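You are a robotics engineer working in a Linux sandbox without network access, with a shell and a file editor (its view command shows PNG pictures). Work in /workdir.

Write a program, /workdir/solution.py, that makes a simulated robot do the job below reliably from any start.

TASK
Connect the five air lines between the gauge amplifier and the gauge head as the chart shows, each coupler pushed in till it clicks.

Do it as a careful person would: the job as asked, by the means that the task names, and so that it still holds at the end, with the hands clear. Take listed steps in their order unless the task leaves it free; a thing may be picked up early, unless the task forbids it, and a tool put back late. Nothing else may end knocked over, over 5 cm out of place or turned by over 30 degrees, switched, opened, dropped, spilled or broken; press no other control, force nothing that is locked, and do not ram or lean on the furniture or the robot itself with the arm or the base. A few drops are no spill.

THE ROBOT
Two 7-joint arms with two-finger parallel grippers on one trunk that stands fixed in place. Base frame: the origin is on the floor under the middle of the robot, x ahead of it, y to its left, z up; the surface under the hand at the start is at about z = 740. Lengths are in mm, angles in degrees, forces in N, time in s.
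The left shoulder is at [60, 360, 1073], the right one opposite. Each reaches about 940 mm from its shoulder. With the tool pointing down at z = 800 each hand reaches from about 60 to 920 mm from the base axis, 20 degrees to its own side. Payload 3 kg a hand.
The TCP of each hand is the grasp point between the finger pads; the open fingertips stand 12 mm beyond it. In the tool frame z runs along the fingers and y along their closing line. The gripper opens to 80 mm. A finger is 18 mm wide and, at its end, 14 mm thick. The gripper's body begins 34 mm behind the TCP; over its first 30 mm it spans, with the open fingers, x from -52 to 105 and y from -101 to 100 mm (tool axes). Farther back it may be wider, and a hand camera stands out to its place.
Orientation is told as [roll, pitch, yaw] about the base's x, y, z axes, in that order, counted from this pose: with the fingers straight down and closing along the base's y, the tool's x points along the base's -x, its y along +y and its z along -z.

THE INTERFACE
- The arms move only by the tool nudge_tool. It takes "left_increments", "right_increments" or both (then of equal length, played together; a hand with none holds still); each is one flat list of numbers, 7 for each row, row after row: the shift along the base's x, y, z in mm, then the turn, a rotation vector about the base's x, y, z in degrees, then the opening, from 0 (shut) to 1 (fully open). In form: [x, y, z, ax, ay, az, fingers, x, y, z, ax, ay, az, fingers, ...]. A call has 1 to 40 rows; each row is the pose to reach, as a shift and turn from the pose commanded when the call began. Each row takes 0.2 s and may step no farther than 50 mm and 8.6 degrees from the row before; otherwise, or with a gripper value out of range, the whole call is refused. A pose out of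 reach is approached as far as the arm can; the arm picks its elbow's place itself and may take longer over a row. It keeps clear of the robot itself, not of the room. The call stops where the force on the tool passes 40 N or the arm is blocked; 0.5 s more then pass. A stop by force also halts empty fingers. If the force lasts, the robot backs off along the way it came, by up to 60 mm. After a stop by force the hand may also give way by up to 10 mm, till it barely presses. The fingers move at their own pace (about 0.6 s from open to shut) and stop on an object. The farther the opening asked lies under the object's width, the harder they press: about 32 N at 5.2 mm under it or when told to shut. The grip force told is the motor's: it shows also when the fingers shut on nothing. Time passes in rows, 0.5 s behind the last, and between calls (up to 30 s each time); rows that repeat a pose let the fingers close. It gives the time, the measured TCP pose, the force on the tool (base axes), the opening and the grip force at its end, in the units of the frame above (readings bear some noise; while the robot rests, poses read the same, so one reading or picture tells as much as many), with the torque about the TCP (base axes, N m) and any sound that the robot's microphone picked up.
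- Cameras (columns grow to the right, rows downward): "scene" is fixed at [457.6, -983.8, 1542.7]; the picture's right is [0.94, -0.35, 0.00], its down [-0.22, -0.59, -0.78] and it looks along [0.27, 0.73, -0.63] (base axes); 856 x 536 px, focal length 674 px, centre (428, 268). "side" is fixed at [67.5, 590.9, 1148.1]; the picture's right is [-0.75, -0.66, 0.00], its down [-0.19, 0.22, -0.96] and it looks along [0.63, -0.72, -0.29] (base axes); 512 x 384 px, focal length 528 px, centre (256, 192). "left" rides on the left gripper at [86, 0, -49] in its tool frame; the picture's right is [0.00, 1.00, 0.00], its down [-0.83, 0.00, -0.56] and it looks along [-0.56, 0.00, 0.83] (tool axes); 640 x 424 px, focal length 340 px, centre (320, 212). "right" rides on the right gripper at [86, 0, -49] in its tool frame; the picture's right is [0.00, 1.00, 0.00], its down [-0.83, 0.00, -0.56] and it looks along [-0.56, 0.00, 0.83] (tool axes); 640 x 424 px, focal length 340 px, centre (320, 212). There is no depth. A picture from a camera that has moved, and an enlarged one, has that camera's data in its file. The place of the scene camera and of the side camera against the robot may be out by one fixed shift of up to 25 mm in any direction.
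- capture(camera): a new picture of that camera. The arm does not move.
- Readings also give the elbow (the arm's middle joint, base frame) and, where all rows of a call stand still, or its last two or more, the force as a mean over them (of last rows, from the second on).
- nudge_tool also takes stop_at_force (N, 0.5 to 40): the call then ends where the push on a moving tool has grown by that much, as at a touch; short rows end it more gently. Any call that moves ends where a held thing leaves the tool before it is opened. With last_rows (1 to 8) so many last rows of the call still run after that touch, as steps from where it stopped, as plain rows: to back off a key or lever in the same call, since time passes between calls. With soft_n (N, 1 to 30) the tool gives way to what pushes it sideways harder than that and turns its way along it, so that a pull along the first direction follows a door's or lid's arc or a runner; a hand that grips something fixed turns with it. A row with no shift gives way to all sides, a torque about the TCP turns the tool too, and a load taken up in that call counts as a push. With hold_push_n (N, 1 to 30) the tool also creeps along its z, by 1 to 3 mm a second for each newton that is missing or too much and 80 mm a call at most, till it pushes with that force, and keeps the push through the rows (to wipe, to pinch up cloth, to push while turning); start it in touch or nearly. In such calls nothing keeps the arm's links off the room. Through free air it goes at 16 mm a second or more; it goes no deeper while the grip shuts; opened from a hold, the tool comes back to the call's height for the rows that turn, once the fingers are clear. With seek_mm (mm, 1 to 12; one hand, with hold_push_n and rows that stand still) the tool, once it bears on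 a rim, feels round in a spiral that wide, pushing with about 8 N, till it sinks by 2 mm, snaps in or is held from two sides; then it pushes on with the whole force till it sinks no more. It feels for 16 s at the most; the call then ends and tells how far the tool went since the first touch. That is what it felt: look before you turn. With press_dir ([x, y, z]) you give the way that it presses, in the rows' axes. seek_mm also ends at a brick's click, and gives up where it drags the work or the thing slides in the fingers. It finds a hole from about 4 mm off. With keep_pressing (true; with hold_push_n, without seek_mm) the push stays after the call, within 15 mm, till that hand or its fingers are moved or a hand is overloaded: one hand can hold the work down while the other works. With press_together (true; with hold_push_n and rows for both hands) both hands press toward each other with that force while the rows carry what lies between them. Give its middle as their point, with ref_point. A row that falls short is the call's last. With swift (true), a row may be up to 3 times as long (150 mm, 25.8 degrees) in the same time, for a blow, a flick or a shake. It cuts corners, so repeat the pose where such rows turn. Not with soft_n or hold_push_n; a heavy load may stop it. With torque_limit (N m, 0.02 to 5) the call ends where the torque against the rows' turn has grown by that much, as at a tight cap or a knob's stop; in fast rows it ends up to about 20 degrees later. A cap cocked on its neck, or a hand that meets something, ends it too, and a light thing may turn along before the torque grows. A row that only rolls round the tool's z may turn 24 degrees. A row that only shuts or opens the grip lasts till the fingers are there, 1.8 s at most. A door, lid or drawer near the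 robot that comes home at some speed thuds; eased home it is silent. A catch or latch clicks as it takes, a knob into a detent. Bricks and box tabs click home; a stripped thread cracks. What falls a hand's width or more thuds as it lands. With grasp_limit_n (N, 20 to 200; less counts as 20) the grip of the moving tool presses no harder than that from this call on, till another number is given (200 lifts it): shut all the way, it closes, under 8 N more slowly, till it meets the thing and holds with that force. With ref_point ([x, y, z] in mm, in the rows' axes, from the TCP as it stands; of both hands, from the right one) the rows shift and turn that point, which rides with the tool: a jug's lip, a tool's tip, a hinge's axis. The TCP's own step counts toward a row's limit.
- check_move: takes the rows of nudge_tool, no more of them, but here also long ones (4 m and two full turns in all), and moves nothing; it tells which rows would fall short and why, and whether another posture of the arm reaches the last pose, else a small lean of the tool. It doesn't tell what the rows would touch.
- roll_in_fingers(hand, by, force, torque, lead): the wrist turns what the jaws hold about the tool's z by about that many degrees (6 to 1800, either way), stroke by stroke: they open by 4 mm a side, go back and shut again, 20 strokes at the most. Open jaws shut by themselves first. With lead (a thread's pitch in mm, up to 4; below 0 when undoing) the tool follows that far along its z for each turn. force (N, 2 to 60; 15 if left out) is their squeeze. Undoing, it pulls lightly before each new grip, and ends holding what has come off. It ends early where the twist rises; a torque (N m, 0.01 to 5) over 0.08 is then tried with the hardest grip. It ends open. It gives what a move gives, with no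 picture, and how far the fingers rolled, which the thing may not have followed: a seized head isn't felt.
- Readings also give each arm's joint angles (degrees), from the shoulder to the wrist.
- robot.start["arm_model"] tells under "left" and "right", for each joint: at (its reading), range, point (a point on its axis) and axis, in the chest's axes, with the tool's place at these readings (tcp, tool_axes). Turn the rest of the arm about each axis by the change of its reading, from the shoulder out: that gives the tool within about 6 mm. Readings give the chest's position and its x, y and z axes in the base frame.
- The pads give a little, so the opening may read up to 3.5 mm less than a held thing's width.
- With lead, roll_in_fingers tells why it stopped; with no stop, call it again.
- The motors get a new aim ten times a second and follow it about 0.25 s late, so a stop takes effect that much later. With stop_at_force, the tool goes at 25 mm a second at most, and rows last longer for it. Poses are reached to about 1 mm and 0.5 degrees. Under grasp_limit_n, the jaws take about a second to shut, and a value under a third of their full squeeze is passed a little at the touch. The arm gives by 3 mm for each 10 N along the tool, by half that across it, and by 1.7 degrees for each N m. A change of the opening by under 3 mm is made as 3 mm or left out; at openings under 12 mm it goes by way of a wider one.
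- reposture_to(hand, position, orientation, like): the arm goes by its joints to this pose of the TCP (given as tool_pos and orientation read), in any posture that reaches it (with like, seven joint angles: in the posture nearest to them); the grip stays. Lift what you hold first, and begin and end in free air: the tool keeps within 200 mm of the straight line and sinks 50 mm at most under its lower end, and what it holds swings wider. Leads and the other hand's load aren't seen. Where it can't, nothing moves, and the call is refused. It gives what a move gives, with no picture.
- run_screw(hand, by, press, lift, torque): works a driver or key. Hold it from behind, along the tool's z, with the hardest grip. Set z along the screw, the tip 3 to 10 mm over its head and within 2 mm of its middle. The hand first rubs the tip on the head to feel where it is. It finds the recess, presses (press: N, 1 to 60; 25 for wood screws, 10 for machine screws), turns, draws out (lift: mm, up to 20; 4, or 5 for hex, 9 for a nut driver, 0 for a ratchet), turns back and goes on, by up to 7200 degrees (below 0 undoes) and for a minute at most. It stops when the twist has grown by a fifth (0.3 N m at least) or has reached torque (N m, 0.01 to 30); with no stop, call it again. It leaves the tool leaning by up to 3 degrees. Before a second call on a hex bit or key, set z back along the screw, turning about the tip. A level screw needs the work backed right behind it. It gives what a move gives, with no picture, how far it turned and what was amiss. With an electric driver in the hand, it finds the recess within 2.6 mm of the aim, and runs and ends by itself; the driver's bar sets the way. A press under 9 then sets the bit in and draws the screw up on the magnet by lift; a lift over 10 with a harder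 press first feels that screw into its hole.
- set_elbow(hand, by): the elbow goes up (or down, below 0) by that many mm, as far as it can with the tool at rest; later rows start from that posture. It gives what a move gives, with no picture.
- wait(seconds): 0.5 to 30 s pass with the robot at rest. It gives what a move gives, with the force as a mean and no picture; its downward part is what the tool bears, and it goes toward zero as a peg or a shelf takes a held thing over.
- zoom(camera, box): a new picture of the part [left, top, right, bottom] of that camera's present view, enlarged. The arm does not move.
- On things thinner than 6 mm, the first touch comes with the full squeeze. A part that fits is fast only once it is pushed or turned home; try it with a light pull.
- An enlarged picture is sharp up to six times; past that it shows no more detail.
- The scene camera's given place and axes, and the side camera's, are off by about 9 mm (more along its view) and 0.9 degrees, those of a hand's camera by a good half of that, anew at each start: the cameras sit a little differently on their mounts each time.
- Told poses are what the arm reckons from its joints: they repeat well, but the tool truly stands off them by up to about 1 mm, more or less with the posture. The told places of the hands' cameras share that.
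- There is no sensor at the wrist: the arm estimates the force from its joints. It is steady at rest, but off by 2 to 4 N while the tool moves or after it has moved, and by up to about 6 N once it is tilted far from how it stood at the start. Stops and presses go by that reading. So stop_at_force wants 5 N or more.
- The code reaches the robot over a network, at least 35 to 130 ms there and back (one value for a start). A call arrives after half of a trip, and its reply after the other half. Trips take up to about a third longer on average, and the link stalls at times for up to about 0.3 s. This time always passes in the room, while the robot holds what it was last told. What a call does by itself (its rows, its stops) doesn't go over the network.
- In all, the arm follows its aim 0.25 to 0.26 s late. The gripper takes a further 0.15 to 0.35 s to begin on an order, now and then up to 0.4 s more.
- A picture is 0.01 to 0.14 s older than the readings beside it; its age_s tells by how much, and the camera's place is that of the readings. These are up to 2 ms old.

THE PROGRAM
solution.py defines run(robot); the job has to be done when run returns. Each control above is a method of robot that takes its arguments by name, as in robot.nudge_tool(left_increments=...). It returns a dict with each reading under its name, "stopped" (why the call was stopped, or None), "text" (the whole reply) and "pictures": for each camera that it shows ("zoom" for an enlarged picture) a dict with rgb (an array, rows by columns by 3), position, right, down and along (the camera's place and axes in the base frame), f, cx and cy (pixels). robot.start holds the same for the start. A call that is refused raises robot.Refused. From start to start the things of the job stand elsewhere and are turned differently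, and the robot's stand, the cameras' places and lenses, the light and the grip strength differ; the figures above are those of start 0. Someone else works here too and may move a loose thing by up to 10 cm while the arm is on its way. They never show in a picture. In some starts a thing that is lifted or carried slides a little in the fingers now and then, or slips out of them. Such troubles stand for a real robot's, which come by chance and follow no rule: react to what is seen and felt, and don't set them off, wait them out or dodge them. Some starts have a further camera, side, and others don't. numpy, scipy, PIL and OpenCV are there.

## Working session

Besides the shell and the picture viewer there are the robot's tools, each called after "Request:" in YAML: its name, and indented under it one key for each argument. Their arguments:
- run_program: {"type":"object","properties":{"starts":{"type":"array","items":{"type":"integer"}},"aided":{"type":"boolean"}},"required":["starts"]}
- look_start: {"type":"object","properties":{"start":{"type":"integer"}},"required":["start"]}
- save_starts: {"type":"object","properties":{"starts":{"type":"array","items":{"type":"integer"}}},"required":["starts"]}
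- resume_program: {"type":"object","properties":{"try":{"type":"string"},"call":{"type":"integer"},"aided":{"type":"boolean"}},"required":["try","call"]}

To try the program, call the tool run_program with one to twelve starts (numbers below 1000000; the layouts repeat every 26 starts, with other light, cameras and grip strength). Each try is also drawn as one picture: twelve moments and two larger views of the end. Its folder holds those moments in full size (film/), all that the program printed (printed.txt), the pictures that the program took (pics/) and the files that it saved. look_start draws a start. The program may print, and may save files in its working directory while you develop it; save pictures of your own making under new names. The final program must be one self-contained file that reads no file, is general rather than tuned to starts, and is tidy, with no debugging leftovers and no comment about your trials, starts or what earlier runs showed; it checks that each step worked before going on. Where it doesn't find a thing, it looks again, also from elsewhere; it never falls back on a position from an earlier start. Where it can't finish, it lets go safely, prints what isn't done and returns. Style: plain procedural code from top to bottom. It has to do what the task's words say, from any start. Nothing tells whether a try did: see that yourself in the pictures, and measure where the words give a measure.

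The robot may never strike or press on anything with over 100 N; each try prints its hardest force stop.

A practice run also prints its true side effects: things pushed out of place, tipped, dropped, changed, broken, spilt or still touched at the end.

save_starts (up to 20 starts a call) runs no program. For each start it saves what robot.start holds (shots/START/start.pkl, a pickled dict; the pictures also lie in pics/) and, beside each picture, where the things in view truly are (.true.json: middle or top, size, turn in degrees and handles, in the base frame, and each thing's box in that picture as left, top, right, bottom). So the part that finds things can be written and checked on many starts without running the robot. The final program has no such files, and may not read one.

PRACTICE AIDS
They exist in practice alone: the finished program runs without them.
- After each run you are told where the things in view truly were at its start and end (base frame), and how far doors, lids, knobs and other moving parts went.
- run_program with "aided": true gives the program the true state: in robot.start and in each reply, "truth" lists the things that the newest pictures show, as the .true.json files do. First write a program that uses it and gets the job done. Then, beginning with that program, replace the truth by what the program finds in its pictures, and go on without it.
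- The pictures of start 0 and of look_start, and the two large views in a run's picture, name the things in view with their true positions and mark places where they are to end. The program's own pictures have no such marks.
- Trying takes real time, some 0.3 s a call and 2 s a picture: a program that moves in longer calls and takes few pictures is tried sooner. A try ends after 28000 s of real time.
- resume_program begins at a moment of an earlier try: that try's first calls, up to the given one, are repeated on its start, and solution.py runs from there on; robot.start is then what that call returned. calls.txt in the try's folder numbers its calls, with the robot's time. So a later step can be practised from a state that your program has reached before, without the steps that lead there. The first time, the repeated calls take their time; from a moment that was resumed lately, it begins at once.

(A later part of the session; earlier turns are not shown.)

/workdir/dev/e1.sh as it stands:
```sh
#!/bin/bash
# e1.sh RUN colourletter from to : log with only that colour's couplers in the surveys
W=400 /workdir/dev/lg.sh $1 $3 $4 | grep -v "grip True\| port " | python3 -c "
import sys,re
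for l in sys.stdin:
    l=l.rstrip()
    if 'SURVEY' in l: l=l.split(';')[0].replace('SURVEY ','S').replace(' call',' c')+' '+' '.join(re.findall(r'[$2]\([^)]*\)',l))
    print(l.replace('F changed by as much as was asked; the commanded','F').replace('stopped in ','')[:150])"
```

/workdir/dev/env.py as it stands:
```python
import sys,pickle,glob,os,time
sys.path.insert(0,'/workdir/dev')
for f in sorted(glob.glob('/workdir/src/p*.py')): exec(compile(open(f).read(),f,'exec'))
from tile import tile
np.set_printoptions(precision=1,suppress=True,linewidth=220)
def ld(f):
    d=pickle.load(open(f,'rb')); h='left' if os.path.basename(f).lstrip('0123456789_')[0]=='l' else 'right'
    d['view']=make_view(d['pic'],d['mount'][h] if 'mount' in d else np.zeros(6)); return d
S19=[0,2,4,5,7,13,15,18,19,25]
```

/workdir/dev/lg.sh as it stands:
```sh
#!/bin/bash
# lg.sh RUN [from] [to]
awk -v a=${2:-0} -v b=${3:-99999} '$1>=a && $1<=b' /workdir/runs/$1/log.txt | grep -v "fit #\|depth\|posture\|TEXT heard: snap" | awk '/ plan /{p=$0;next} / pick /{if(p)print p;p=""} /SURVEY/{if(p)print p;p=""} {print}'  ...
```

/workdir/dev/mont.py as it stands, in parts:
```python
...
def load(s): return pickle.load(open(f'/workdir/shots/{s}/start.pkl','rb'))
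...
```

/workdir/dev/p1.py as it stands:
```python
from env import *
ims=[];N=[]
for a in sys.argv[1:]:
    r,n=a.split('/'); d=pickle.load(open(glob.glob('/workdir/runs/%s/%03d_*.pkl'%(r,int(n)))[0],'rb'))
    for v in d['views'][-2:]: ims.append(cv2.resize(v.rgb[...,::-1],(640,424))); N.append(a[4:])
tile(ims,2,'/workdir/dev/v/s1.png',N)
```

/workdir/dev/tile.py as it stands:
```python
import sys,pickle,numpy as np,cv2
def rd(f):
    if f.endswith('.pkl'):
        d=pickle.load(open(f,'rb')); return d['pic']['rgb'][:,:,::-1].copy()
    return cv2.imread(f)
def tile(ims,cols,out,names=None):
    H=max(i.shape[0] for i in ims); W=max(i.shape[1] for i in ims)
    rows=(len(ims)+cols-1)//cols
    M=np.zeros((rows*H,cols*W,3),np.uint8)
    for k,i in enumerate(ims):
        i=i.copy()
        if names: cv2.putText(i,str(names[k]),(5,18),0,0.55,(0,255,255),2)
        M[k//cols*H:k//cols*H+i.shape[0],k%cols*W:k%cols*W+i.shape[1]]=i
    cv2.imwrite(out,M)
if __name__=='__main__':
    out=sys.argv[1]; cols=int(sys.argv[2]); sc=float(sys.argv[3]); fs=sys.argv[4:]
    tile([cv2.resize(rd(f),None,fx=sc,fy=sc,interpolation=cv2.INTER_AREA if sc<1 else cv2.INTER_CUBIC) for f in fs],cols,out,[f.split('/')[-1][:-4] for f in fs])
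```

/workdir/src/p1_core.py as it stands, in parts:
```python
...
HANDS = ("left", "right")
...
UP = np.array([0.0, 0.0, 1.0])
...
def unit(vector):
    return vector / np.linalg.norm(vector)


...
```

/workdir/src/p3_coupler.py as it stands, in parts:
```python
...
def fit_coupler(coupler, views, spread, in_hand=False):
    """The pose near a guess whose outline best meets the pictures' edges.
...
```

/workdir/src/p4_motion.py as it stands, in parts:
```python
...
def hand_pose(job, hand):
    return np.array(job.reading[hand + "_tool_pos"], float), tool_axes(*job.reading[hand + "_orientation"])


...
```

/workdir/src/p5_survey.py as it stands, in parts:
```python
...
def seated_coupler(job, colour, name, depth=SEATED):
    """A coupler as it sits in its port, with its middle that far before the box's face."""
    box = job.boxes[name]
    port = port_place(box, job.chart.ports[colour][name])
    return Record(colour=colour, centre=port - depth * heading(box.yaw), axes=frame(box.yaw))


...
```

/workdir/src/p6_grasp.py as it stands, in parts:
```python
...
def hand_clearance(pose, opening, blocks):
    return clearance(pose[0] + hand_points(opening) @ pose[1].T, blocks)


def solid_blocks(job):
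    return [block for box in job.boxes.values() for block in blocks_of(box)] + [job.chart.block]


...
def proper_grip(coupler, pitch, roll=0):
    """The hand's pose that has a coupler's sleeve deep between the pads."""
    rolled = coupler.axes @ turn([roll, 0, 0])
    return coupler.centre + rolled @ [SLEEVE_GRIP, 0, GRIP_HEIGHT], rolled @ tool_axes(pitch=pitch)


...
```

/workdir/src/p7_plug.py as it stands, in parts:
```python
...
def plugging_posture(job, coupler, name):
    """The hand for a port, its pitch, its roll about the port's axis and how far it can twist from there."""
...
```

View /workdir/dev/v/s1.png

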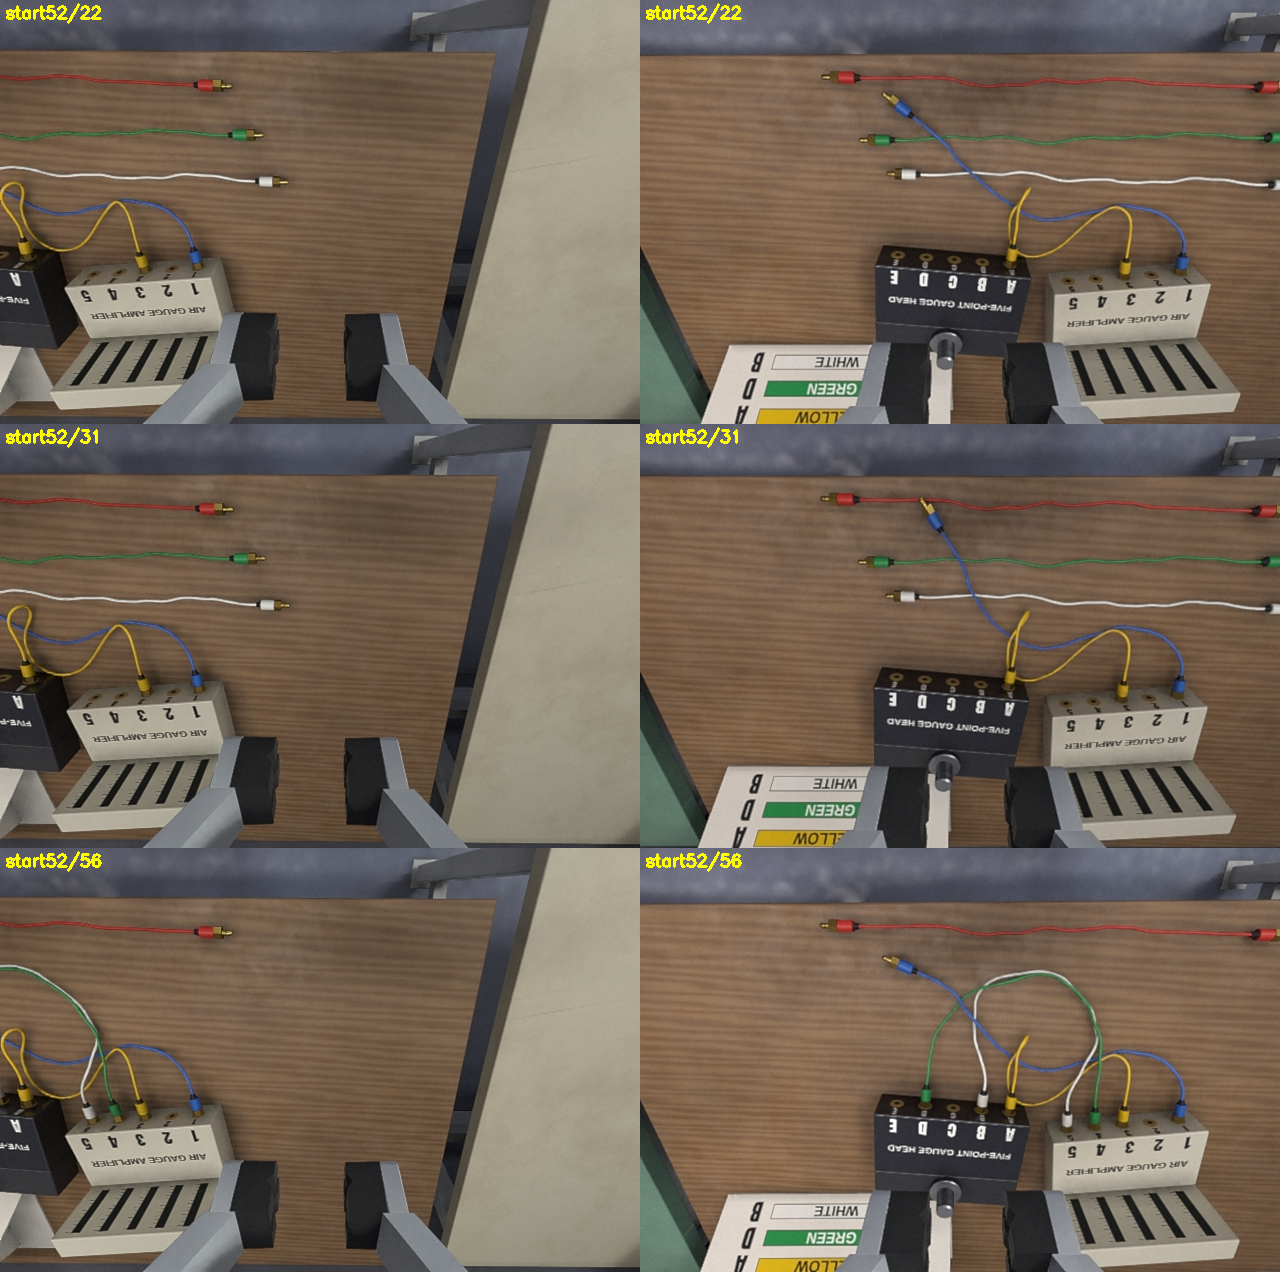

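```bash
cd /workdir && echo 77; dev/e1.sh 025_start77 yb 60 900 | grep -v "PLUG.*True True" | awk '/ plan .*direct/{p=$0;getline;if($0!~/pick/ || $0~/None/){print p;print};next}{print}' | head -60; echo 54; dev/e1.sh 025_start54 gr 300 900 | head -60
```

```text
77
 61.5 box amp True [778.6 79.7 772.5] 13.9 -0.3
 72.6 PUSHED amp [788. 81.4 771.7]
 84.4 box amp True [788.6 92.7 771.5] 9.6 0.0
 94.0 S#1 c 68 0 in b(647,-422,-97) b(695,127,89) y(709,-248,-97) y(811,294,75)
 101.7 plan left sleeve rpy [ 0. -8. -101.] z 754.0 open 26 cost 39
 106.6 pick yellow width 13.6 z 754.6
 109.9 hold True [785.6 275.4 784.8] [ 3.2 -10.6 -6.3] 13.6
 111.7 hold True [767.9 280.6 786.7] [ 5.1 -12.3 -8. ] 13.6
 115.7 hold True [716.4 289.3 786.6] [ 8.2 -11.4 -5.3] 13.6
 121.6 LAID yellow [713.2 294.5 786.1]
 121.6 HAULED
 139.4 box amp True [788.4 92.7 771.4] 9.8 0.2
 148.2 PUSHED amp [788. 81.4 771.7]
 160.1 box amp True [788.5 92.7 771.2] 9.6 0.1
 165.4 S#4 c 112 0 in b(649,-423,-97) b(694,127,89) y(714,-221,-90) y(710,302,105)
 172.4 plan left sleeve rpy [ 0. -3. -79.] z 755.3 open 26 cost 38
 177.4 pick yellow width 13.8 z 755.3
 206.5 LAID yellow [585.1 289.3 785.1]
 206.5 HAULED
 224.2 box amp True [788.2 92.6 767.6] 9.6 -0.1
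 227.0 S#7 c 152 0 in b(648,-422,-97) b(694,127,89) y(716,-216,-90) y(580,301,105)
 227.0 plan None
 230.3 S#8 c 155 0 in b(648,-423,-97) b(694,127,89) y(712,-221,-97) y(582,301,97)
 234.9 plan None
 234.9 pick yellow None
 238.1 S#10 c 160 0 in b(647,-422,-97) b(694,127,89) y(712,-219,-97) y(582,301,97)
 242.9 plan None
 242.9 pick yellow None
 246.0 S#12 c 165 0 in b(647,-423,-97) b(694,127,89) y(716,-217,-90) y(582,301,97)
 263.3 RAKED left [707.8 87.9 754.8]
 246.0 plan right body rpy [ -6. 0. 135.] z 760.2 open 42 cost 102
 266.7 S#13 c 174 0 in b(649,-422,-97) b(610,128,82) y(702,-216,-90) y(576,297,97)
 288.0 grip False 13.1 [-11.1 -0.2 11.3] -0.3/-8
 301.5 REGRIP 13.6 [ 769.2 -184.2 816. ]
 345.4 S#20 c 214 1 in b(647,-422,-97) b(605,101,-112) y(586,276,127)
 371.1 grip False 13.8 [-7.3 -0.3 5.3] -10.5/-8
 382.7 REGRIP 13.8 [818.2 97.9 813.6]
 422.3 S#27 c 250 2 in b(647,-423,-97) b(606,118,97)
 481.4 S#32 c 278 3 in b(594,143,150)
 487.6 plan left sleeve rpy [ -0. -1. -25.] z 754.2 open 26 cost 38
 492.5 pick blue width 13.8 z 753.6
 502.6 LAID blue [596.4 228.9 785. ]
 506.3 S#35 c 292 3 in b(595,243,105)
 553.2 S#40 c 316 4 in 
 607.6 S#45 c 342 5 in 
 672.4 S#50 c 370 6 in 
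 752.5 S#55 c 408 7 in 
 802.1 S#60 c 431 8 in 
 860.9 S#65 c 458 9 in 
54
 333.2 PLUG blue amp True True
 336.4 S#28 c 182 4 in g(506,46,105) g(620,-498,-75) r(581,-563,-82) r(600,-11,82)
 343.0 plan right sleeve rpy [ -0. -10. -74.] z 754.4 open 26 cost 0 direct
 347.9 pick green width 13.9 z 754.2
 382.8 PLUG green head True True
 385.8 S#33 c 207 5 in g(508,55,97) r(581,-563,-82) r(601,-11,82)
 393.5 plan left body rpy [ -1. -19. 76.] z 759.3 open 31 cost 45 direct
 398.5 pick green width 13.3 z 759.9
 411.4 grip False 13.3 [-8. 0.8 11.6] -18.4/-21
 423.8 REGRIP 13.9 [790.7 -7.3 814.6]
 436.6 STOP call 230 row 3 (left hand): F passed its limit at 49 N [(([739.3, -60.3, 774.6]), ([-1.4, 5.6, 2.7]))]
 440.4 PLUG green amp True False
 445.7 S#40 c 236 6 in r(581,-563,-82) r(601,-11,82)
 457.2 STOP call 241 row 3 (left hand): F passed its limit at 54 N [(([742.7, -60.3, 774.6]), ([-2.5, 3.1, 1. ]))]
 461.1 AGAIN green amp False
 464.8 S#42 c 246 6 in r(580,-562,-82) r(601,-11,82)
 490.9 AGAIN green amp True
 494.6 S#44 c 260 6 in r(581,-563,-82) r(601,-11,82)
 503.0 STOP call 266 row 7 (left hand): F p [(([604.1, -22.7, 766.3]), ([-0.3, 1.3, 3.4]))]
 501.8 plan left sleeve rpy [-0. -5. 81.] z 757.3 open 26 cost 58 direct
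 507.2 pick red None
 512.7 S#47 c 272 6 in r(580,-564,-82) r(601,-9,82)
 521.1 STOP call 278 row 7 (left hand): F p [(([604.9, -21.1, 764.9]), ([0.2, 0.9, 3.8]))]
 519.9 plan left sleeve rpy [-0. -5. 82.] z 757.3 open 26 cost 57 direct
 525.4 pick red None
 530.9 S#50 c 284 6 in r(580,-564,-82) r(601,-7,82)
 539.3 STOP call 290 row 7 (left hand): F p [(([604.5, -20.4, 765. ]), ([-0.3, 0.2, 0.7]))]
 538.1 plan left sleeve rpy [-0. -4. 82.] z 757.2 open 26 cost 57 direct
 543.6 pick red None
 558.9 S#53 c 305 6 in r(580,-564,-82) r(602,-8,82)
 566.2 plan right sleeve rpy [ -0. -10. -83.] z 754.7 open 26 cost 0 direct
 571.1 pick red width 13.9 z 754.2
 604.4 PLUG red head True True
 607.4 S#58 c 329 7 in r(612,7,89)
 614.5 plan left sleeve rpy [-0. -7. 91.] z 757.6 open 26 cost 8 direct
 619.4 pick red width 13.6 z 757.7
 626.9 grip False 13.6 [-12.4 0.6 10.1] -6.0/-8
 638.2 REGRIP 13.9 [785.1 31.2 813.4]
 643.7 grip False 13.9 [-9.9 0.6 5.1] -0.8/-8
 656.0 REGRIP 13.9 [778.8 70.4 814.5]
 689.9 PLUG red amp True True
 693.2 S#67 c 372 8 in 
 700.8 plan left sleeve rpy [-0. -9. 92.] z 755.2 open 26 cost 0 direct
 705.6 pick white width 13.6 z 755.4
 748.8 PLUG white amp True True
 752.6 S#72 c 400 9 in 
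 759.7 plan right sleeve rpy [ 0. -6. -87.] z 754.5 open 26 cost 0 direct
 764.5 pick white width 13.9 z 754.5
 800.7 PLUG white head True True
 803.6 S#77 c 424 10 in 
```

```bash
cd /workdir && awk '$1>=572 && $1<=622' runs/025_start52/log.txt | sed 's/array//g' | cut -c1-190
```

```text
 572.8  pick green width 13.8 z 754.6
 586.1   port #49 green amplifier True [806.1 -13.3 767.3]
 586.1   fit #50 hand green [773.7 -84.5 872.1] d [-0.  -0.6  0.8] c 0.90 err [-1.4 -0.4  0.1] yaw -0 tilt -0/2
 586.1   grip True 13.8 [-11.7   0.6   6.2] -8.1/-8
 593.1    depth 7.2 [-14.6  -3.8   5.1] 13.8
 593.1    depth 7.2 [-14.6  -3.8   5.1] 13.8
 593.1    STOP call 303 stopped in row 3 (right hand): the force on the tool passed its limit at 45 N (the readings are from [(([780.3, -60.3, 773.8]), ([-1.5,  0.5,  1.7]))]
 594.3    depth 6.8 [-1.4  0.7  1.7] 13.8
 597.1  PLUG green amplifier True False
 600.6 SURVEY #51 call 308 7 in; b(523,-307,-149|0.9) r(504,-426,-90|0.9) r(518,133,89|0.8)
 600.6  posture green amplifier ['right', -8, 0, 12]
 604.8   port #52 green amplifier True [806.2 -13.2 767.3]
 612.1    depth 3.0 [ 0.3 -0.   0.8] 13.8
 614.5    depth 1.1 [-7.  -1.1  2.8] 13.8
 614.5    TEXT heard: snap
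 617.0    depth -1.2 [-4.4 -0.   1. ] 13.8
 620.2  AGAIN green amplifier True
```

```bash
cd /workdir && grep -n "^30[2-4]\b" runs/025_start52/calls.txt | cut -c1-600; ls runs/025_start52 | grep -v pkl; cat > dev/c1.py <<'E'
from env import *
for r,n,hand,pos in (('025_start52',49,'right',[780.3,-60.3,773.8]),('025_start54',38,'left',[739.3,-60.3,774.6])):
    f=sorted(x for x in glob.glob('/workdir/runs/%s/*_port.pkl'%r) if int(os.path.basename(x)[:3])<=n)[-1]
    d=pickle.load(open(f,'rb')); job=Record(**d['job'])
    print(f,d['end'],[(b.name,b.face,round(b.yaw,1)) for b in job.boxes.values()], job.plugged)
    print([(t['name'],np.array(t['centre']),t.get('yaw'),t.get('size')) for t in d['truth'] if 'coupler' not in t['name'] and 'line' not in t['name']])
    seat=seated_coupler(job,*d['end'])
    p=plugging_posture(job,seat,d['end'][1]); print(p)
    for depth in (10,15,19):
        seat=seated_coupler(job,*d['end'],depth)
        print(depth,[(roll,round(float(hand_clearance(proper_grip(seat,p.pitch,p.roll+roll),16,solid_blocks(job))),1)) for roll in (-p.twist,0,p.twist)])
E
python3 dev/c1.py
```

```text
302:302 593.1 s nudge_tool
303:303 594.3 s nudge_tool
304:304 596.1 s nudge_tool
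calls.txt
film
film.png
log.txt
pics
printed.txt
solution.py
/workdir/runs/025_start52/049_port.pkl ('green', 'amplifier') [('amplifier', array([806.1, -13.3, 767.3]), np.float64(5.9)), ('gauge head', array([ 771.2, -282.9,  767.5]), np.float64(-5.9))] [('yellow', 'amplifier'), ('yellow', 'gauge head'), ('blue', 'amplifier'), ('white', 'amplifier'), ('white', 'gauge head'), ('green', 'gauge head')]
[('gauge amplifier', array([881.,  -7., 820.]), -84.0, [235.0, 150.0, 160.0])]
namespace(hand='right', pitch=-8, roll=0, twist=12)
10 [(-12, 6.1), (0, 8.6), (12, 6.3)]
15 [(-12, 6.1), (0, 11.4), (12, 5.9)]
19 [(-12, 6.1), (0, 12.6), (12, 5.9)]
/workdir/runs/025_start54/038_port.pkl ('green', 'amplifier') [('gauge head', array([ 719.4, -275.1,  769. ]), np.float64(-8.1)), ('amplifier', array([761.1, -12.3, 767.6]), np.float64(9.0))] [('yellow', 'amplifier'), ('yellow', 'gauge head'), ('blue', 'gauge head'), ('blue', 'amplifier'), ('green', 'gauge head')]
[('gauge amplifier', array([836.,   0., 820.]), -81.0, [235.0, 150.0, 160.0])]
namespace(hand='left', pitch=-21, roll=-6, twist=12)
10 [(-12, 8.8), (0, 7.9), (12, 2.6)]
15 [(-12, 13.8), (0, 9.3), (12, 3.5)]
19 [(-12, 17.8), (0, 13.1), (12, 2.3)]
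```

```bash
cd /workdir && awk '($1>=520 && $1<=580) || ($1>=665 && $1<=700)' runs/025_start59/log.txt | grep -v "fit #.* [12] " | sed 's/array//g; s/(the readings are from//' | cut -c1-170; python3 - <<'E'
import json,glob
for t in json.load(open(glob.glob('/workdir/shots/7/*scene*.true.json')[0] if glob.glob('/workdir/shots/7/*scene*.true.json') else glob.glob('/workdir/shots/7/pics/*scene*.true.json')[0])):
    if 'gauge' in t['name']: print(t)
E
```

```text
 520.5   port #44 white gauge head True [ 736.  -173.5  768.2]
 520.5   grip False 16.2 [-11.5   0.1   7. ] -8.2/-8
 531.5   REGRIP 16.3 [ 766.7 -172.1  814.5]
 537.9   port #45 white gauge head True [ 736.4 -173.7  768.2]
 537.9   grip False 16.3 [-11.2  -0.1   6.8] -8.0/-8
 549.8   REGRIP 16.2 [ 767.  -172.4  814.7]
 549.8  PLUG white gauge head False None
 549.8    STOP call 295 stopped in row 4 (right hand): the force on the tool passed its limit at 44 N  [(([ 738.7, -216.5,  812.5]), ([-0.1,  1.9,  1.1]))]
 553.0    STOP call 296 stopped in row 3 (right hand): the force on the tool changed by as much as was asked; the commanded  [(([ 729.4, -243.9,  811.4]), ([-0.5, -1.4,  
 555.3    STOP call 297 stopped in row 2 (right hand): the force on the tool changed by as much as was asked; the commanded  [(([ 729.6, -244.2,  811.3]), ([-0.1, -1.2,  
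 559.4  LAID white [ 729.3 -243.   841.3]
 562.2 SURVEY #46 call 302 5 in; r(469,224,89|0.9) r(482,-332,-90|0.8) w(568,173,89|1.0) w(723,-275,-45|0.9) y(701,176,89|1.0)
 562.2  posture white gauge head ['right', -8, 0, 12]
 562.2   plan right boot rpy [ 16.  -8. -47.] z 760.2 open 21 cost 54 direct
 566.5   plan right body rpy [11. -8. -5.] z 760.2 open 42 cost 72 direct
 569.7   plan right boot rpy [ 21.   1. -48.] z 760.9 open 21 cost 65 direct
 574.2    STOP call 309 stopped in row 1 (right hand): the force on the tool passed its limit at 40 N  [(([ 708.8, -265.1,  765.6]), ([-1.3, -1. ,  1.4]))]
 578.4  pick white None
 673.3   REGRIP 15.7 [ 766.8 -172.4  814.9]
 679.7   port #57 white gauge head True [ 736.2 -173.6  768.2]
 679.7   grip False 15.7 [-11.9   0.    7.2] -8.1/-8
 691.7   REGRIP 16.0 [ 767.1 -173.   814.9]
 691.7  PLUG white gauge head False None
 691.7    STOP call 360 stopped in row 4 (right hand): the force on the tool passed its limit at 54 N  [(([ 732.9, -216.5,  811.4]), ([ 0.5, -1.1,  1.4]))]Traceback (most recent call last):
  File "<stdin>", line 3, in <module>
TypeError: string indices must be integers, not 'str'
```

```bash
cd /workdir && python3 dev/p1.py 025_start59/43 025_start59/45 025_start59/56 025_start59/57; awk '($1>=470 && $1<=521)' runs/025_start59/log.txt | grep -v "fit #.* [12] " | sed 's/array//g; s/(the readings are from//' | cut -c1-170; python3 - <<'E'
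import json,glob
d=json.load(open(glob.glob('/workdir/shots/7/**/*scene*.true.json',recursive=True)[0]))
for t in (d if isinstance(d,list) else [v for v in d.values() if isinstance(v,list)][0]):
    if 'gauge' in t['name']: print(t)
E
```

```text
 471.2  pick white width 13.8 z 754.1
 484.0   port #41 white gauge head True [ 736.4 -173.6  768.2]
 484.0   fit #42 hand white [ 694.3 -107.3  873.2] d [-0.8 -0.2  0.1] c 0.97 err [-1.7 -0.2  0.2] yaw -0 tilt -1/1
 484.0   grip False 13.8 [-10.3   0.2   6. ] -1.0/-8
 497.0   REGRIP 16.3 [ 766.8 -171.6  814.6]
 503.4   port #43 white gauge head True [ 735.8 -173.4  768.2]
 503.4   grip False 16.2 [-11.6   0.6   6.9] -7.8/-8
 515.0   REGRIP 16.2 [ 766.3 -171.9  814.7]
 520.5   port #44 white gauge head True [ 736.  -173.5  768.2]
 520.5   grip False 16.2 [-11.5   0.1   7. ] -8.2/-8
{'name': 'gauge amplifier', 'centre': [802.0, 95.0, 820.0], 'size': [235.0, 150.0, 160.0], 'yaw': -93.0, 'tilt': 0, 'foot_top_z': [740.0, 900.0], 'box': [318, 111, 457, 260]}
```

View /workdir/dev/v/s1.png

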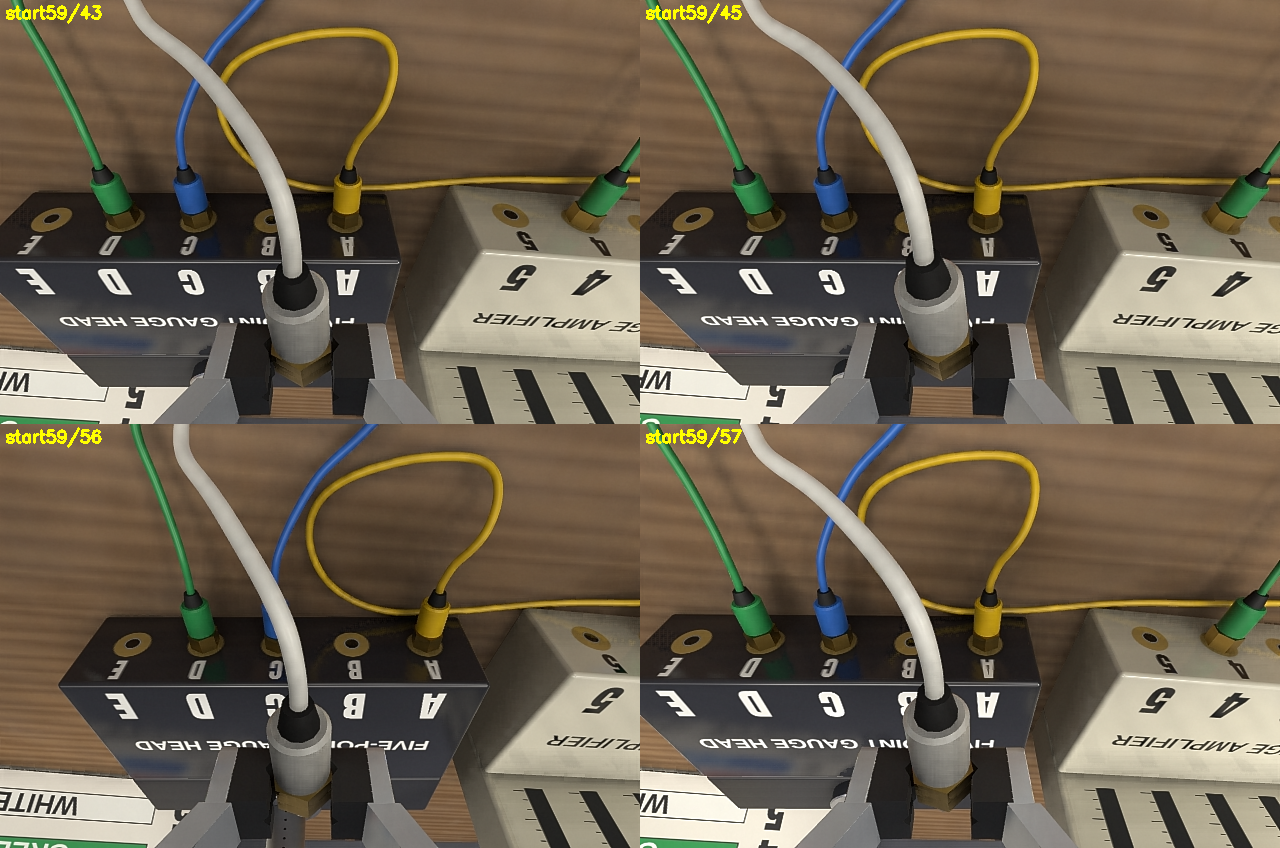

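```bash
cd /workdir && cat runs/02[345]_*/log.txt | grep "fit #.* hand" | sed 's/.* c \([0-9.]*\) .*/\1/' | sort -n | awk '{a[NR]=$1}END{print NR,a[1],a[2],a[3],a[4],a[5],a[int(NR*.05)],a[int(NR*.25)],a[int(NR/2)],a[NR]}'
cat > dev/c2.py <<'E'
from env import *
import random
files=glob.glob('/workdir/runs/025_*/*_port.pkl'); random.seed(1); random.shuffle(files)
files=['/workdir/runs/025_start59/%03d_port.pkl'%n for n in (43,45,56,57)]+files[:22]
for f in files:
    d=pickle.load(open(f,'rb')); job=Record(**d['job']); job.reading=d['read']; v=d['views'][0]
    hand=min(HANDS,key=lambda h:np.linalg.norm(v.eye-job.reading[h+'_tool_pos']))
    place,axes=hand_pose(job,hand)
    if job.reading[hand+'_width']>18: continue
    ahead=unit(np.cross(axes[:,1],UP)); A=np.stack([ahead,axes[:,1],np.cross(ahead,axes[:,1])],1)
    T=min([t for t in d['truth'] if t['name']==d['end'][0]+' coupler'],key=lambda t:np.linalg.norm(place-t['centre']))
    out=[]
    for along in (-25,-18,-11.5,-5,2,9):
        g=Record(colour=d['end'][0],centre=place-A@[along,0,6.5],axes=A)
        c=fit_coupler(g,[v],[2.5,0.7,2.5,5,0.5],True)
        o=(place-c.centre)@c.axes
        out.append('%.2f(%.0f,%.0f)'%(c.contrast,o[0],o[2]))
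    print(f[-18:-9],d['end'][0][0],job.reading[hand+'_width'],(place-T['centre'])@A,*out)
E
python3 dev/c2.py
```

```text
159 0.76 0.77 0.78 0.79 0.79 0.80 0.84 0.89 1.02
art59/043 w 16.2 [9.1 0.7 6.6] 0.42(-25,5) 0.42(-17,1) 0.48(-11,6) 0.98(10,7) 0.97(10,7) 0.96(10,7)
art59/045 w 16.3 [13.3  0.7  6.8] 0.43(-24,6) 0.45(-17,3) 0.45(-13,2) 0.43(-4,5) 0.95(14,7) 0.92(14,7)
art59/056 w 15.7 [5.6 0.3 6.2] 0.42(-23,2) 0.45(-15,0) 0.99(6,7) 0.99(6,7) 0.98(6,7) 0.97(6,6)
art59/057 w 15.7 [9.6 0.4 6.6] 0.43(-24,4) 0.46(-16,1) 0.48(-10,-0) 0.97(9,7) 0.97(10,7) 0.96(10,6)
art67/043 w 13.5 [-12.   -0.5   6.1] 1.00(-11,7) 0.99(-10,7) 0.96(-9,7) 0.95(-8,7) 0.93(-7,7) 0.90(-7,6)
art54/075 w 13.9 [-11.1  -1.1   6.2] 0.75(-14,8) 0.75(-13,8) 0.75(-12,7) 0.74(-11,7) 0.72(-10,6) 0.50(12,7)
art57/022 b 13.6 [-10.3  -0.3   6.6] 0.74(-12,7) 0.75(-11,7) 0.75(-10,6) 0.75(-9,6) 0.74(-8,5) 0.65(5,2)
art52/044 g 13.8 [-13.2   0.7   6.3] 0.71(-16,8) 0.71(-13,7) 0.70(-12,6) 0.70(-10,6) 0.64(-0,3) 0.60(8,2)
art67/007 y 13.0 [-11.4  -0.1  14.8] 0.70(-13,13) 0.78(-13,14) 0.77(-11,13) 0.74(-10,12) 0.69(-6,10) 0.68(3,7)
art52/059 r 13.8 [-12.8  -0.1   7.3] 0.73(-15,11) 0.74(-13,9) 0.73(-12,8) 0.70(-10,7) 0.66(1,2) 0.68(2,2)
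art77/025 y 13.8 [-12.4  -0.7   5.5] 0.70(-15,8) 0.71(-13,7) 0.71(-10,6) 0.70(-9,5) 0.69(-7,5) 0.65(5,5)
art54/021 b 13.9 [-12.3  -0.9   6.7] 0.59(-17,10) 0.60(-14,8) 0.60(-12,7) 0.59(-2,3) 0.59(-1,2) 0.43(10,8)
art54/038 g 13.9 [-14.8   0.1   5.3] 0.75(-14,7) 0.76(-13,7) 0.75(-11,6) 0.74(-11,6) 0.64(1,3) 0.65(14,2)
art52/049 g 13.8 [-13.    0.2   6.4] 0.73(-15,7) 0.74(-14,7) 0.75(-13,6) 0.75(-12,6) 0.66(3,2) 0.60(5,10)
art77/038 b 13.8 [-12.3  -0.6   6.7] 0.67(-15,9) 0.68(-13,7) 0.68(-12,7) 0.68(-11,7) 0.59(-1,3) 0.47(10,9)
art59/061 w 13.8 [-11.8   0.3   5.5] 1.04(-11,6) 1.03(-11,6) 1.02(-11,6) 1.01(-10,6) 0.98(-9,5) 0.74(1,2)
art54/004 y 13.9 [-13.5   0.8   7.4] 0.90(-14,9) 0.89(-13,9) 0.87(-11,8) 0.84(-10,7) 0.80(-8,6) 0.77(2,1)
art53/005 y 13.8 [-12.8  -1.2   5.6] 0.85(-14,8) 0.85(-13,8) 0.84(-12,7) 0.81(-11,7) 0.79(-9,6) 0.67(4,3)
art59/031 b 13.8 [-10.7  -0.1   5.5] 0.81(-12,7) 0.81(-12,7) 0.81(-11,6) 0.80(-10,6) 0.78(-9,6) 0.65(7,1)
art53/023 g 13.8 [-10.6  -1.    7.3] 0.77(-13,8) 0.78(-12,7) 0.78(-10,7) 0.78(-9,7) 0.76(-8,7) 0.64(6,3)
art65/016 y 13.4 [-12.8   0.1  12.1] 0.85(-14,12) 0.85(-14,12) 0.81(-12,11) 0.76(-8,10) 0.72(-5,10) 0.68(5,8)
art52/012 y 13.8 [-13.5   0.6   5.9] 0.80(-13,7) 0.80(-12,7) 0.80(-11,6) 0.79(-10,6) 0.74(-2,3) 0.71(2,2)
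art77/053 g 13.6 [-12.5  -1.2   5.8] 0.78(-14,7) 0.80(-13,7) 0.78(-11,6) 0.71(-2,2) 0.69(-2,2) 0.58(13,4)
art65/004 b 13.7 [-11.8  -0.3   6.4] 0.83(-13,7) 0.84(-13,7) 0.83(-12,6) 0.83(-11,6) 0.82(-11,6) 0.54(13,3)
art65/035 w 13.4 [-12.9  -0.3   6.9] 1.04(-12,8) 1.04(-11,8) 1.03(-11,8) 1.00(-10,7) 0.96(-9,7) 0.96(-10,7)
```

```bash
cd /workdir && for f in runs/02[345]_*/log.txt; do awk -v f=$(basename $(dirname $f)) '/grip False/{b=$0} /REGRIP/{r=1;pb=b;next} r&&/fit #.* hand/{e=$0; sub(/.*err/,"",e)} r&&/grip (True|False)/{sub(/.*False/,"",pb); print f,$1,pb,"->",$3,$4,$5,$6,$7,$8,$9,e; r=0;e=""}' $f; done | sed 's/  */ /g'
```

```text
025_start53 88.0 15.3 [ 0.1 -0.1 9. ] 0.2/-8 -> True 13.8 [-11.1 -0.6 6.6] -4.2/-8 [-1.4 -0.6 -0.2] yaw 1 tilt 3/5
025_start53 222.0 13.8 [-9.4 -1. 5.9] -7.8/-15 -> False 15.6 [-12.5 -0.1 7.1] -14.8/-15 
025_start53 241.7 15.6 [-12.5 -0.1 7.1] -14.8/-15 -> False 15.6 [-12.2 -0.4 7. ] -14.8/-15 
025_start53 261.6 15.6 [-12.2 -0.4 7. ] -14.8/-15 -> False 15.6 [-11.8 -0. 6.9] -14.9/-15 
025_start53 321.8 15.6 [-11.8 -0. 6.9] -14.9/-15 -> True 13.8 [-9.6 -1. 6.9] -12.7/-15 [-0.7 -0. 0.7] yaw -0 tilt 2/1
025_start54 83.5 13.9 [-10.7 0.8 7. ] -0.0/-8 -> True 13.9 [-13.4 1. 5.6] -7.7/-8 [-4.5 -0.6 -0.1] yaw -1 tilt 0/3
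025_start54 250.6 13.6 [-10.9 0. 12. ] -7.2/-8 -> True 13.9 [-11.6 0.1 6.8] -4.3/-8 [-0.3 -1.1 0.7] yaw -0 tilt 4/3
025_start54 430.2 13.3 [-8. 0.8 11.6] -18.4/-21 -> True 13.9 [-10.5 0.9 6.2] -16.1/-21 [-3.7 -0.7 0.3] yaw 0 tilt 5/4
025_start54 643.7 13.6 [-12.4 0.6 10.1] -6.0/-8 -> False 13.9 [-9.9 0.6 5.1] -0.8/-8 [-1.6 -0.4 0.6] yaw 1 tilt 8/7
025_start54 661.4 13.9 [-9.9 0.6 5.1] -0.8/-8 -> True 13.9 [-13.7 0.7 5.6] -5.2/-8 [-4.6 -0.7 0.4] yaw 2 tilt 3/5
025_start57 120.8 13.6 [-8.7 -0.2 10.7] -4.6/-8 -> True 13.8 [-10.9 -0.6 6.9] -4.7/-8 [-2.8 0.7 1.8] yaw 0 tilt 3/2
025_start57 477.4 13.4 [-11.4 -0.2 10.6] -12.3/-15 -> True 13.8 [-12. -0.5 7.1] -10.3/-15 [-1.6 -0.1 1.8] yaw -0 tilt 5/4
025_start57 688.9 13.6 [-9.1 -0.4 8.4] -0.8/-8 -> True 14.0 [-13.6 -0.6 4.9] -5.6/-8 [-6.7 0.1 1.9] yaw -0 tilt 3/6
025_start59 216.3 13.6 [-8.7 -0.6 10.8] -5.1/-8 -> True 14.1 [-14.9 -1.2 5.2] -6.7/-8 [-4.5 2.1 0.3] yaw 2 tilt 1/3
025_start59 503.4 13.8 [-10.3 0.2 6. ] -1.0/-8 -> False 16.2 [-11.6 0.6 6.9] -7.8/-8 
025_start59 520.5 16.2 [-11.6 0.6 6.9] -7.8/-8 -> False 16.2 [-11.5 0.1 7. ] -8.2/-8 
025_start59 537.9 16.2 [-11.5 0.1 7. ] -8.2/-8 -> False 16.3 [-11.2 -0.1 6.8] -8.0/-8 
025_start59 624.6 16.3 [-11.2 -0.1 6.8] -8.0/-8 -> False 13.1 [-10.5 0.3 12.6] -6.6/-8 [-2.5 0. 0.8] yaw 15 tilt 2/4
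025_start59 643.9 13.1 [-10.5 0.3 12.6] -6.6/-8 -> False 15.5 [-11.7 -0.1 7.1] -8.1/-8 
025_start59 661.7 15.5 [-11.7 -0.1 7.1] -8.1/-8 -> False 15.7 [-11.1 -0.4 7. ] -8.1/-8 
025_start59 679.7 15.7 [-11.1 -0.4 7. ] -8.1/-8 -> False 15.7 [-11.9 0. 7.2] -8.1/-8 
025_start59 731.6 15.7 [-11.9 0. 7.2] -8.1/-8 -> True 13.8 [-9.8 -0.5 5.5] -7.1/-8 [-2. 0.9 0.2] yaw -0 tilt 1/2
025_start59 802.8 13.4 [-10.1 -0.1 12.1] -7.6/-8 -> True 13.8 [-11.5 -0.3 6.9] -9.9/-8 [-1.2 -0.4 0.6] yaw -1 tilt -2/0
025_start59 925.9 13.8 [-10.3 -0.5 8.3] -0.7/-15 -> True 13.9 [-11.5 -0.5 6.4] -13.1/-15 [-2.4 1.2 0.3] yaw -0 tilt 2/2
025_start65 110.0 13.7 [-11.4 -0.2 5.7] -0.4/-8 -> True 13.7 [-11.1 -0.3 6.3] -5.5/-8 [-0.5 0.5 1.1] yaw -1 tilt 3/2
025_start65 201.6 13.4 [-11.4 -0.2 11.4] -15.1/-15 -> True 13.7 [-14.2 -0.2 5.9] -11.9/-15 [-3.5 -0.5 1.3] yaw -1 tilt 3/4
025_start67 175.6 13.0 [-11. -0.7 12.4] -9.6/-8 -> True 13.5 [-14. -0.2 6.8] -6.3/-8 [-2.9 0.1 1.2] yaw -0 tilt 2/4
025_start67 292.8 13.5 [-11.7 -0.4 9.5] -5.7/-8 -> True 13.8 [-11.9 -0.4 6.8] -5.0/-8 [-0.3 -0. 0.8] yaw -1 tilt 3/3
025_start67 460.1 13.5 [-9.2 -0.3 10.6] -11.7/-15 -> True 13.8 [-11.1 -0.5 7. ] -10.8/-15 [-1.7 0.8 -0.2] yaw 1 tilt 4/3
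025_start77 309.1 13.1 [-11.1 -0.2 11.3] -0.3/-8 -> True 13.4 [-13.8 -0.3 6.8] -6.3/-8 [-2.4 -0.6 1.1] yaw -4 tilt 1/4
025_start77 388.2 13.8 [-7.3 -0.3 5.3] -10.5/-8 -> True 13.8 [-9.8 -0.8 5.6] -5.0/-8 [-2.3 -0. 0.5] yaw -3 tilt 3/2
```

```bash
cd /workdir && dev/e1.sh 025_start59 y 40 200 | head -30; echo; dev/e1.sh 025_start65 b 40 260 | head -30;  python3 dev/p1.py 025_start59/1 025_start65/1
```

```text
 40.3 chart [('b', 0, 2), ('r', 1, 4), ('y', 2, 0), ('g', 3, 3), ('w', 4, 1)]
 49.8 PUSHED head [ 722.4 -163.8 772.6]
 61.8 box head True [ 722.7 -164.3 772.7] -1.6 0.8
 71.0 PUSHED head [ 731.4 -164.2 772.6]
 83.1 box head True [ 734.9 -176. 772.3] 2.8 0.5
 86.2 S#1 c 62 0 in y(779,-360,-75) y(719,189,82)
 94.1 plan right sleeve rpy [-0. -0. 99.] z 754.6 open 26 cost 38
 99.3 pick yellow width 13.8 z 754.5
 102.5 hold True [ 758.1 -343.1 784.4] [ 4.8 9.9 -10. ] 14.1
 104.1 hold True [ 745.7 -348.3 785.4] [ 8.4 14.1 -10.4] 14.1
 113.1 hold True [ 575. -321.5 789. ] [ 9.6 10.2 -1.6] 13.9
 113.1 STOP call 75 row 8 (right hand): F [(([ 576.3, -322. , 758.8]), ([ 1.9, 2.6, -0.7]))]
 119.2 LAID yellow [ 574.4 -323.5 787.4]
 119.2 HAULED
 139.0 box head True [ 724.2 -172. 771.6] -0.4 0.4
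 149.8 PUSHED head [ 731.4 -164.2 772.6]
 161.7 box head True [ 735.9 -174.5 768.2] 3.1 0.5
 164.7 S#4 c 106 0 in y(568,-329,-112) y(719,175,82)
 164.7 plan None
 168.3 S#5 c 109 0 in y(568,-329,-112) y(719,175,82)
 168.3 plan None
 171.9 S#6 c 112 0 in y(568,-327,-112) y(718,175,82)
 171.9 plan None
 175.6 S#7 c 115 0 in y(571,-328,-105) y(719,175,82)
 183.2 plan left sleeve rpy [-11. -5. 84.] z 758.5 open 26 cost 21 direct
 188.4 pick green width 13.6 z 758.3
 197.1 grip False 13.6 [-8.7 -0.6 10.8] -5.1/-8

 49.4 PUSHED head [785.7 -74.6 771.9]
 61.8 box head True [786.3 -74.8 768.1] 1.8 0.1
 64.6 S#1 c 49 0 in b(743,255,97) b(784,-299,-82)
 71.9 plan right sleeve rpy [ -0. -0. -80.] z 754.4 open 26 cost 6 direct
 77.0 pick blue width 13.7 z 753.8
 89.2 grip False 13.7 [-11.4 -0.2 5.7] -0.4/-8
 102.6 REGRIP 13.7 [ 819.4 -153.7 814.6]
 139.4 PLUG blue head True True
 143.0 S#8 c 84 1 in b(738,258,119)
 143.0 plan None
 146.1 S#9 c 87 1 in b(738,258,119)
 146.1 plan None
 149.2 S#10 c 90 1 in b(738,258,119)
 149.2 plan None
 152.2 S#11 c 93 1 in b(738,258,119)
 152.2 plan None
 155.3 S#12 c 96 1 in b(738,258,119)
 155.3 plan None
 158.3 S#13 c 99 1 in b(738,258,119)
 166.3 plan right sleeve rpy [ 11. -16. -93.] z 759.7 open 26 cost 21 direct
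 171.4 pick yellow width 13.4 z 759.5
 180.7 grip False 13.4 [-11.4 -0.2 11.4] -15.1/-15
 194.0 REGRIP 13.7 [816.9 -73.7 814.8]
 227.1 PLUG yellow head True True
 230.7 S#20 c 132 2 in b(741,263,112)
 238.3 plan left sleeve rpy [ 0. -9. 88.] z 754.7 open 26 cost 0 direct
 243.3 pick yellow width 13.6 z 754.5
```

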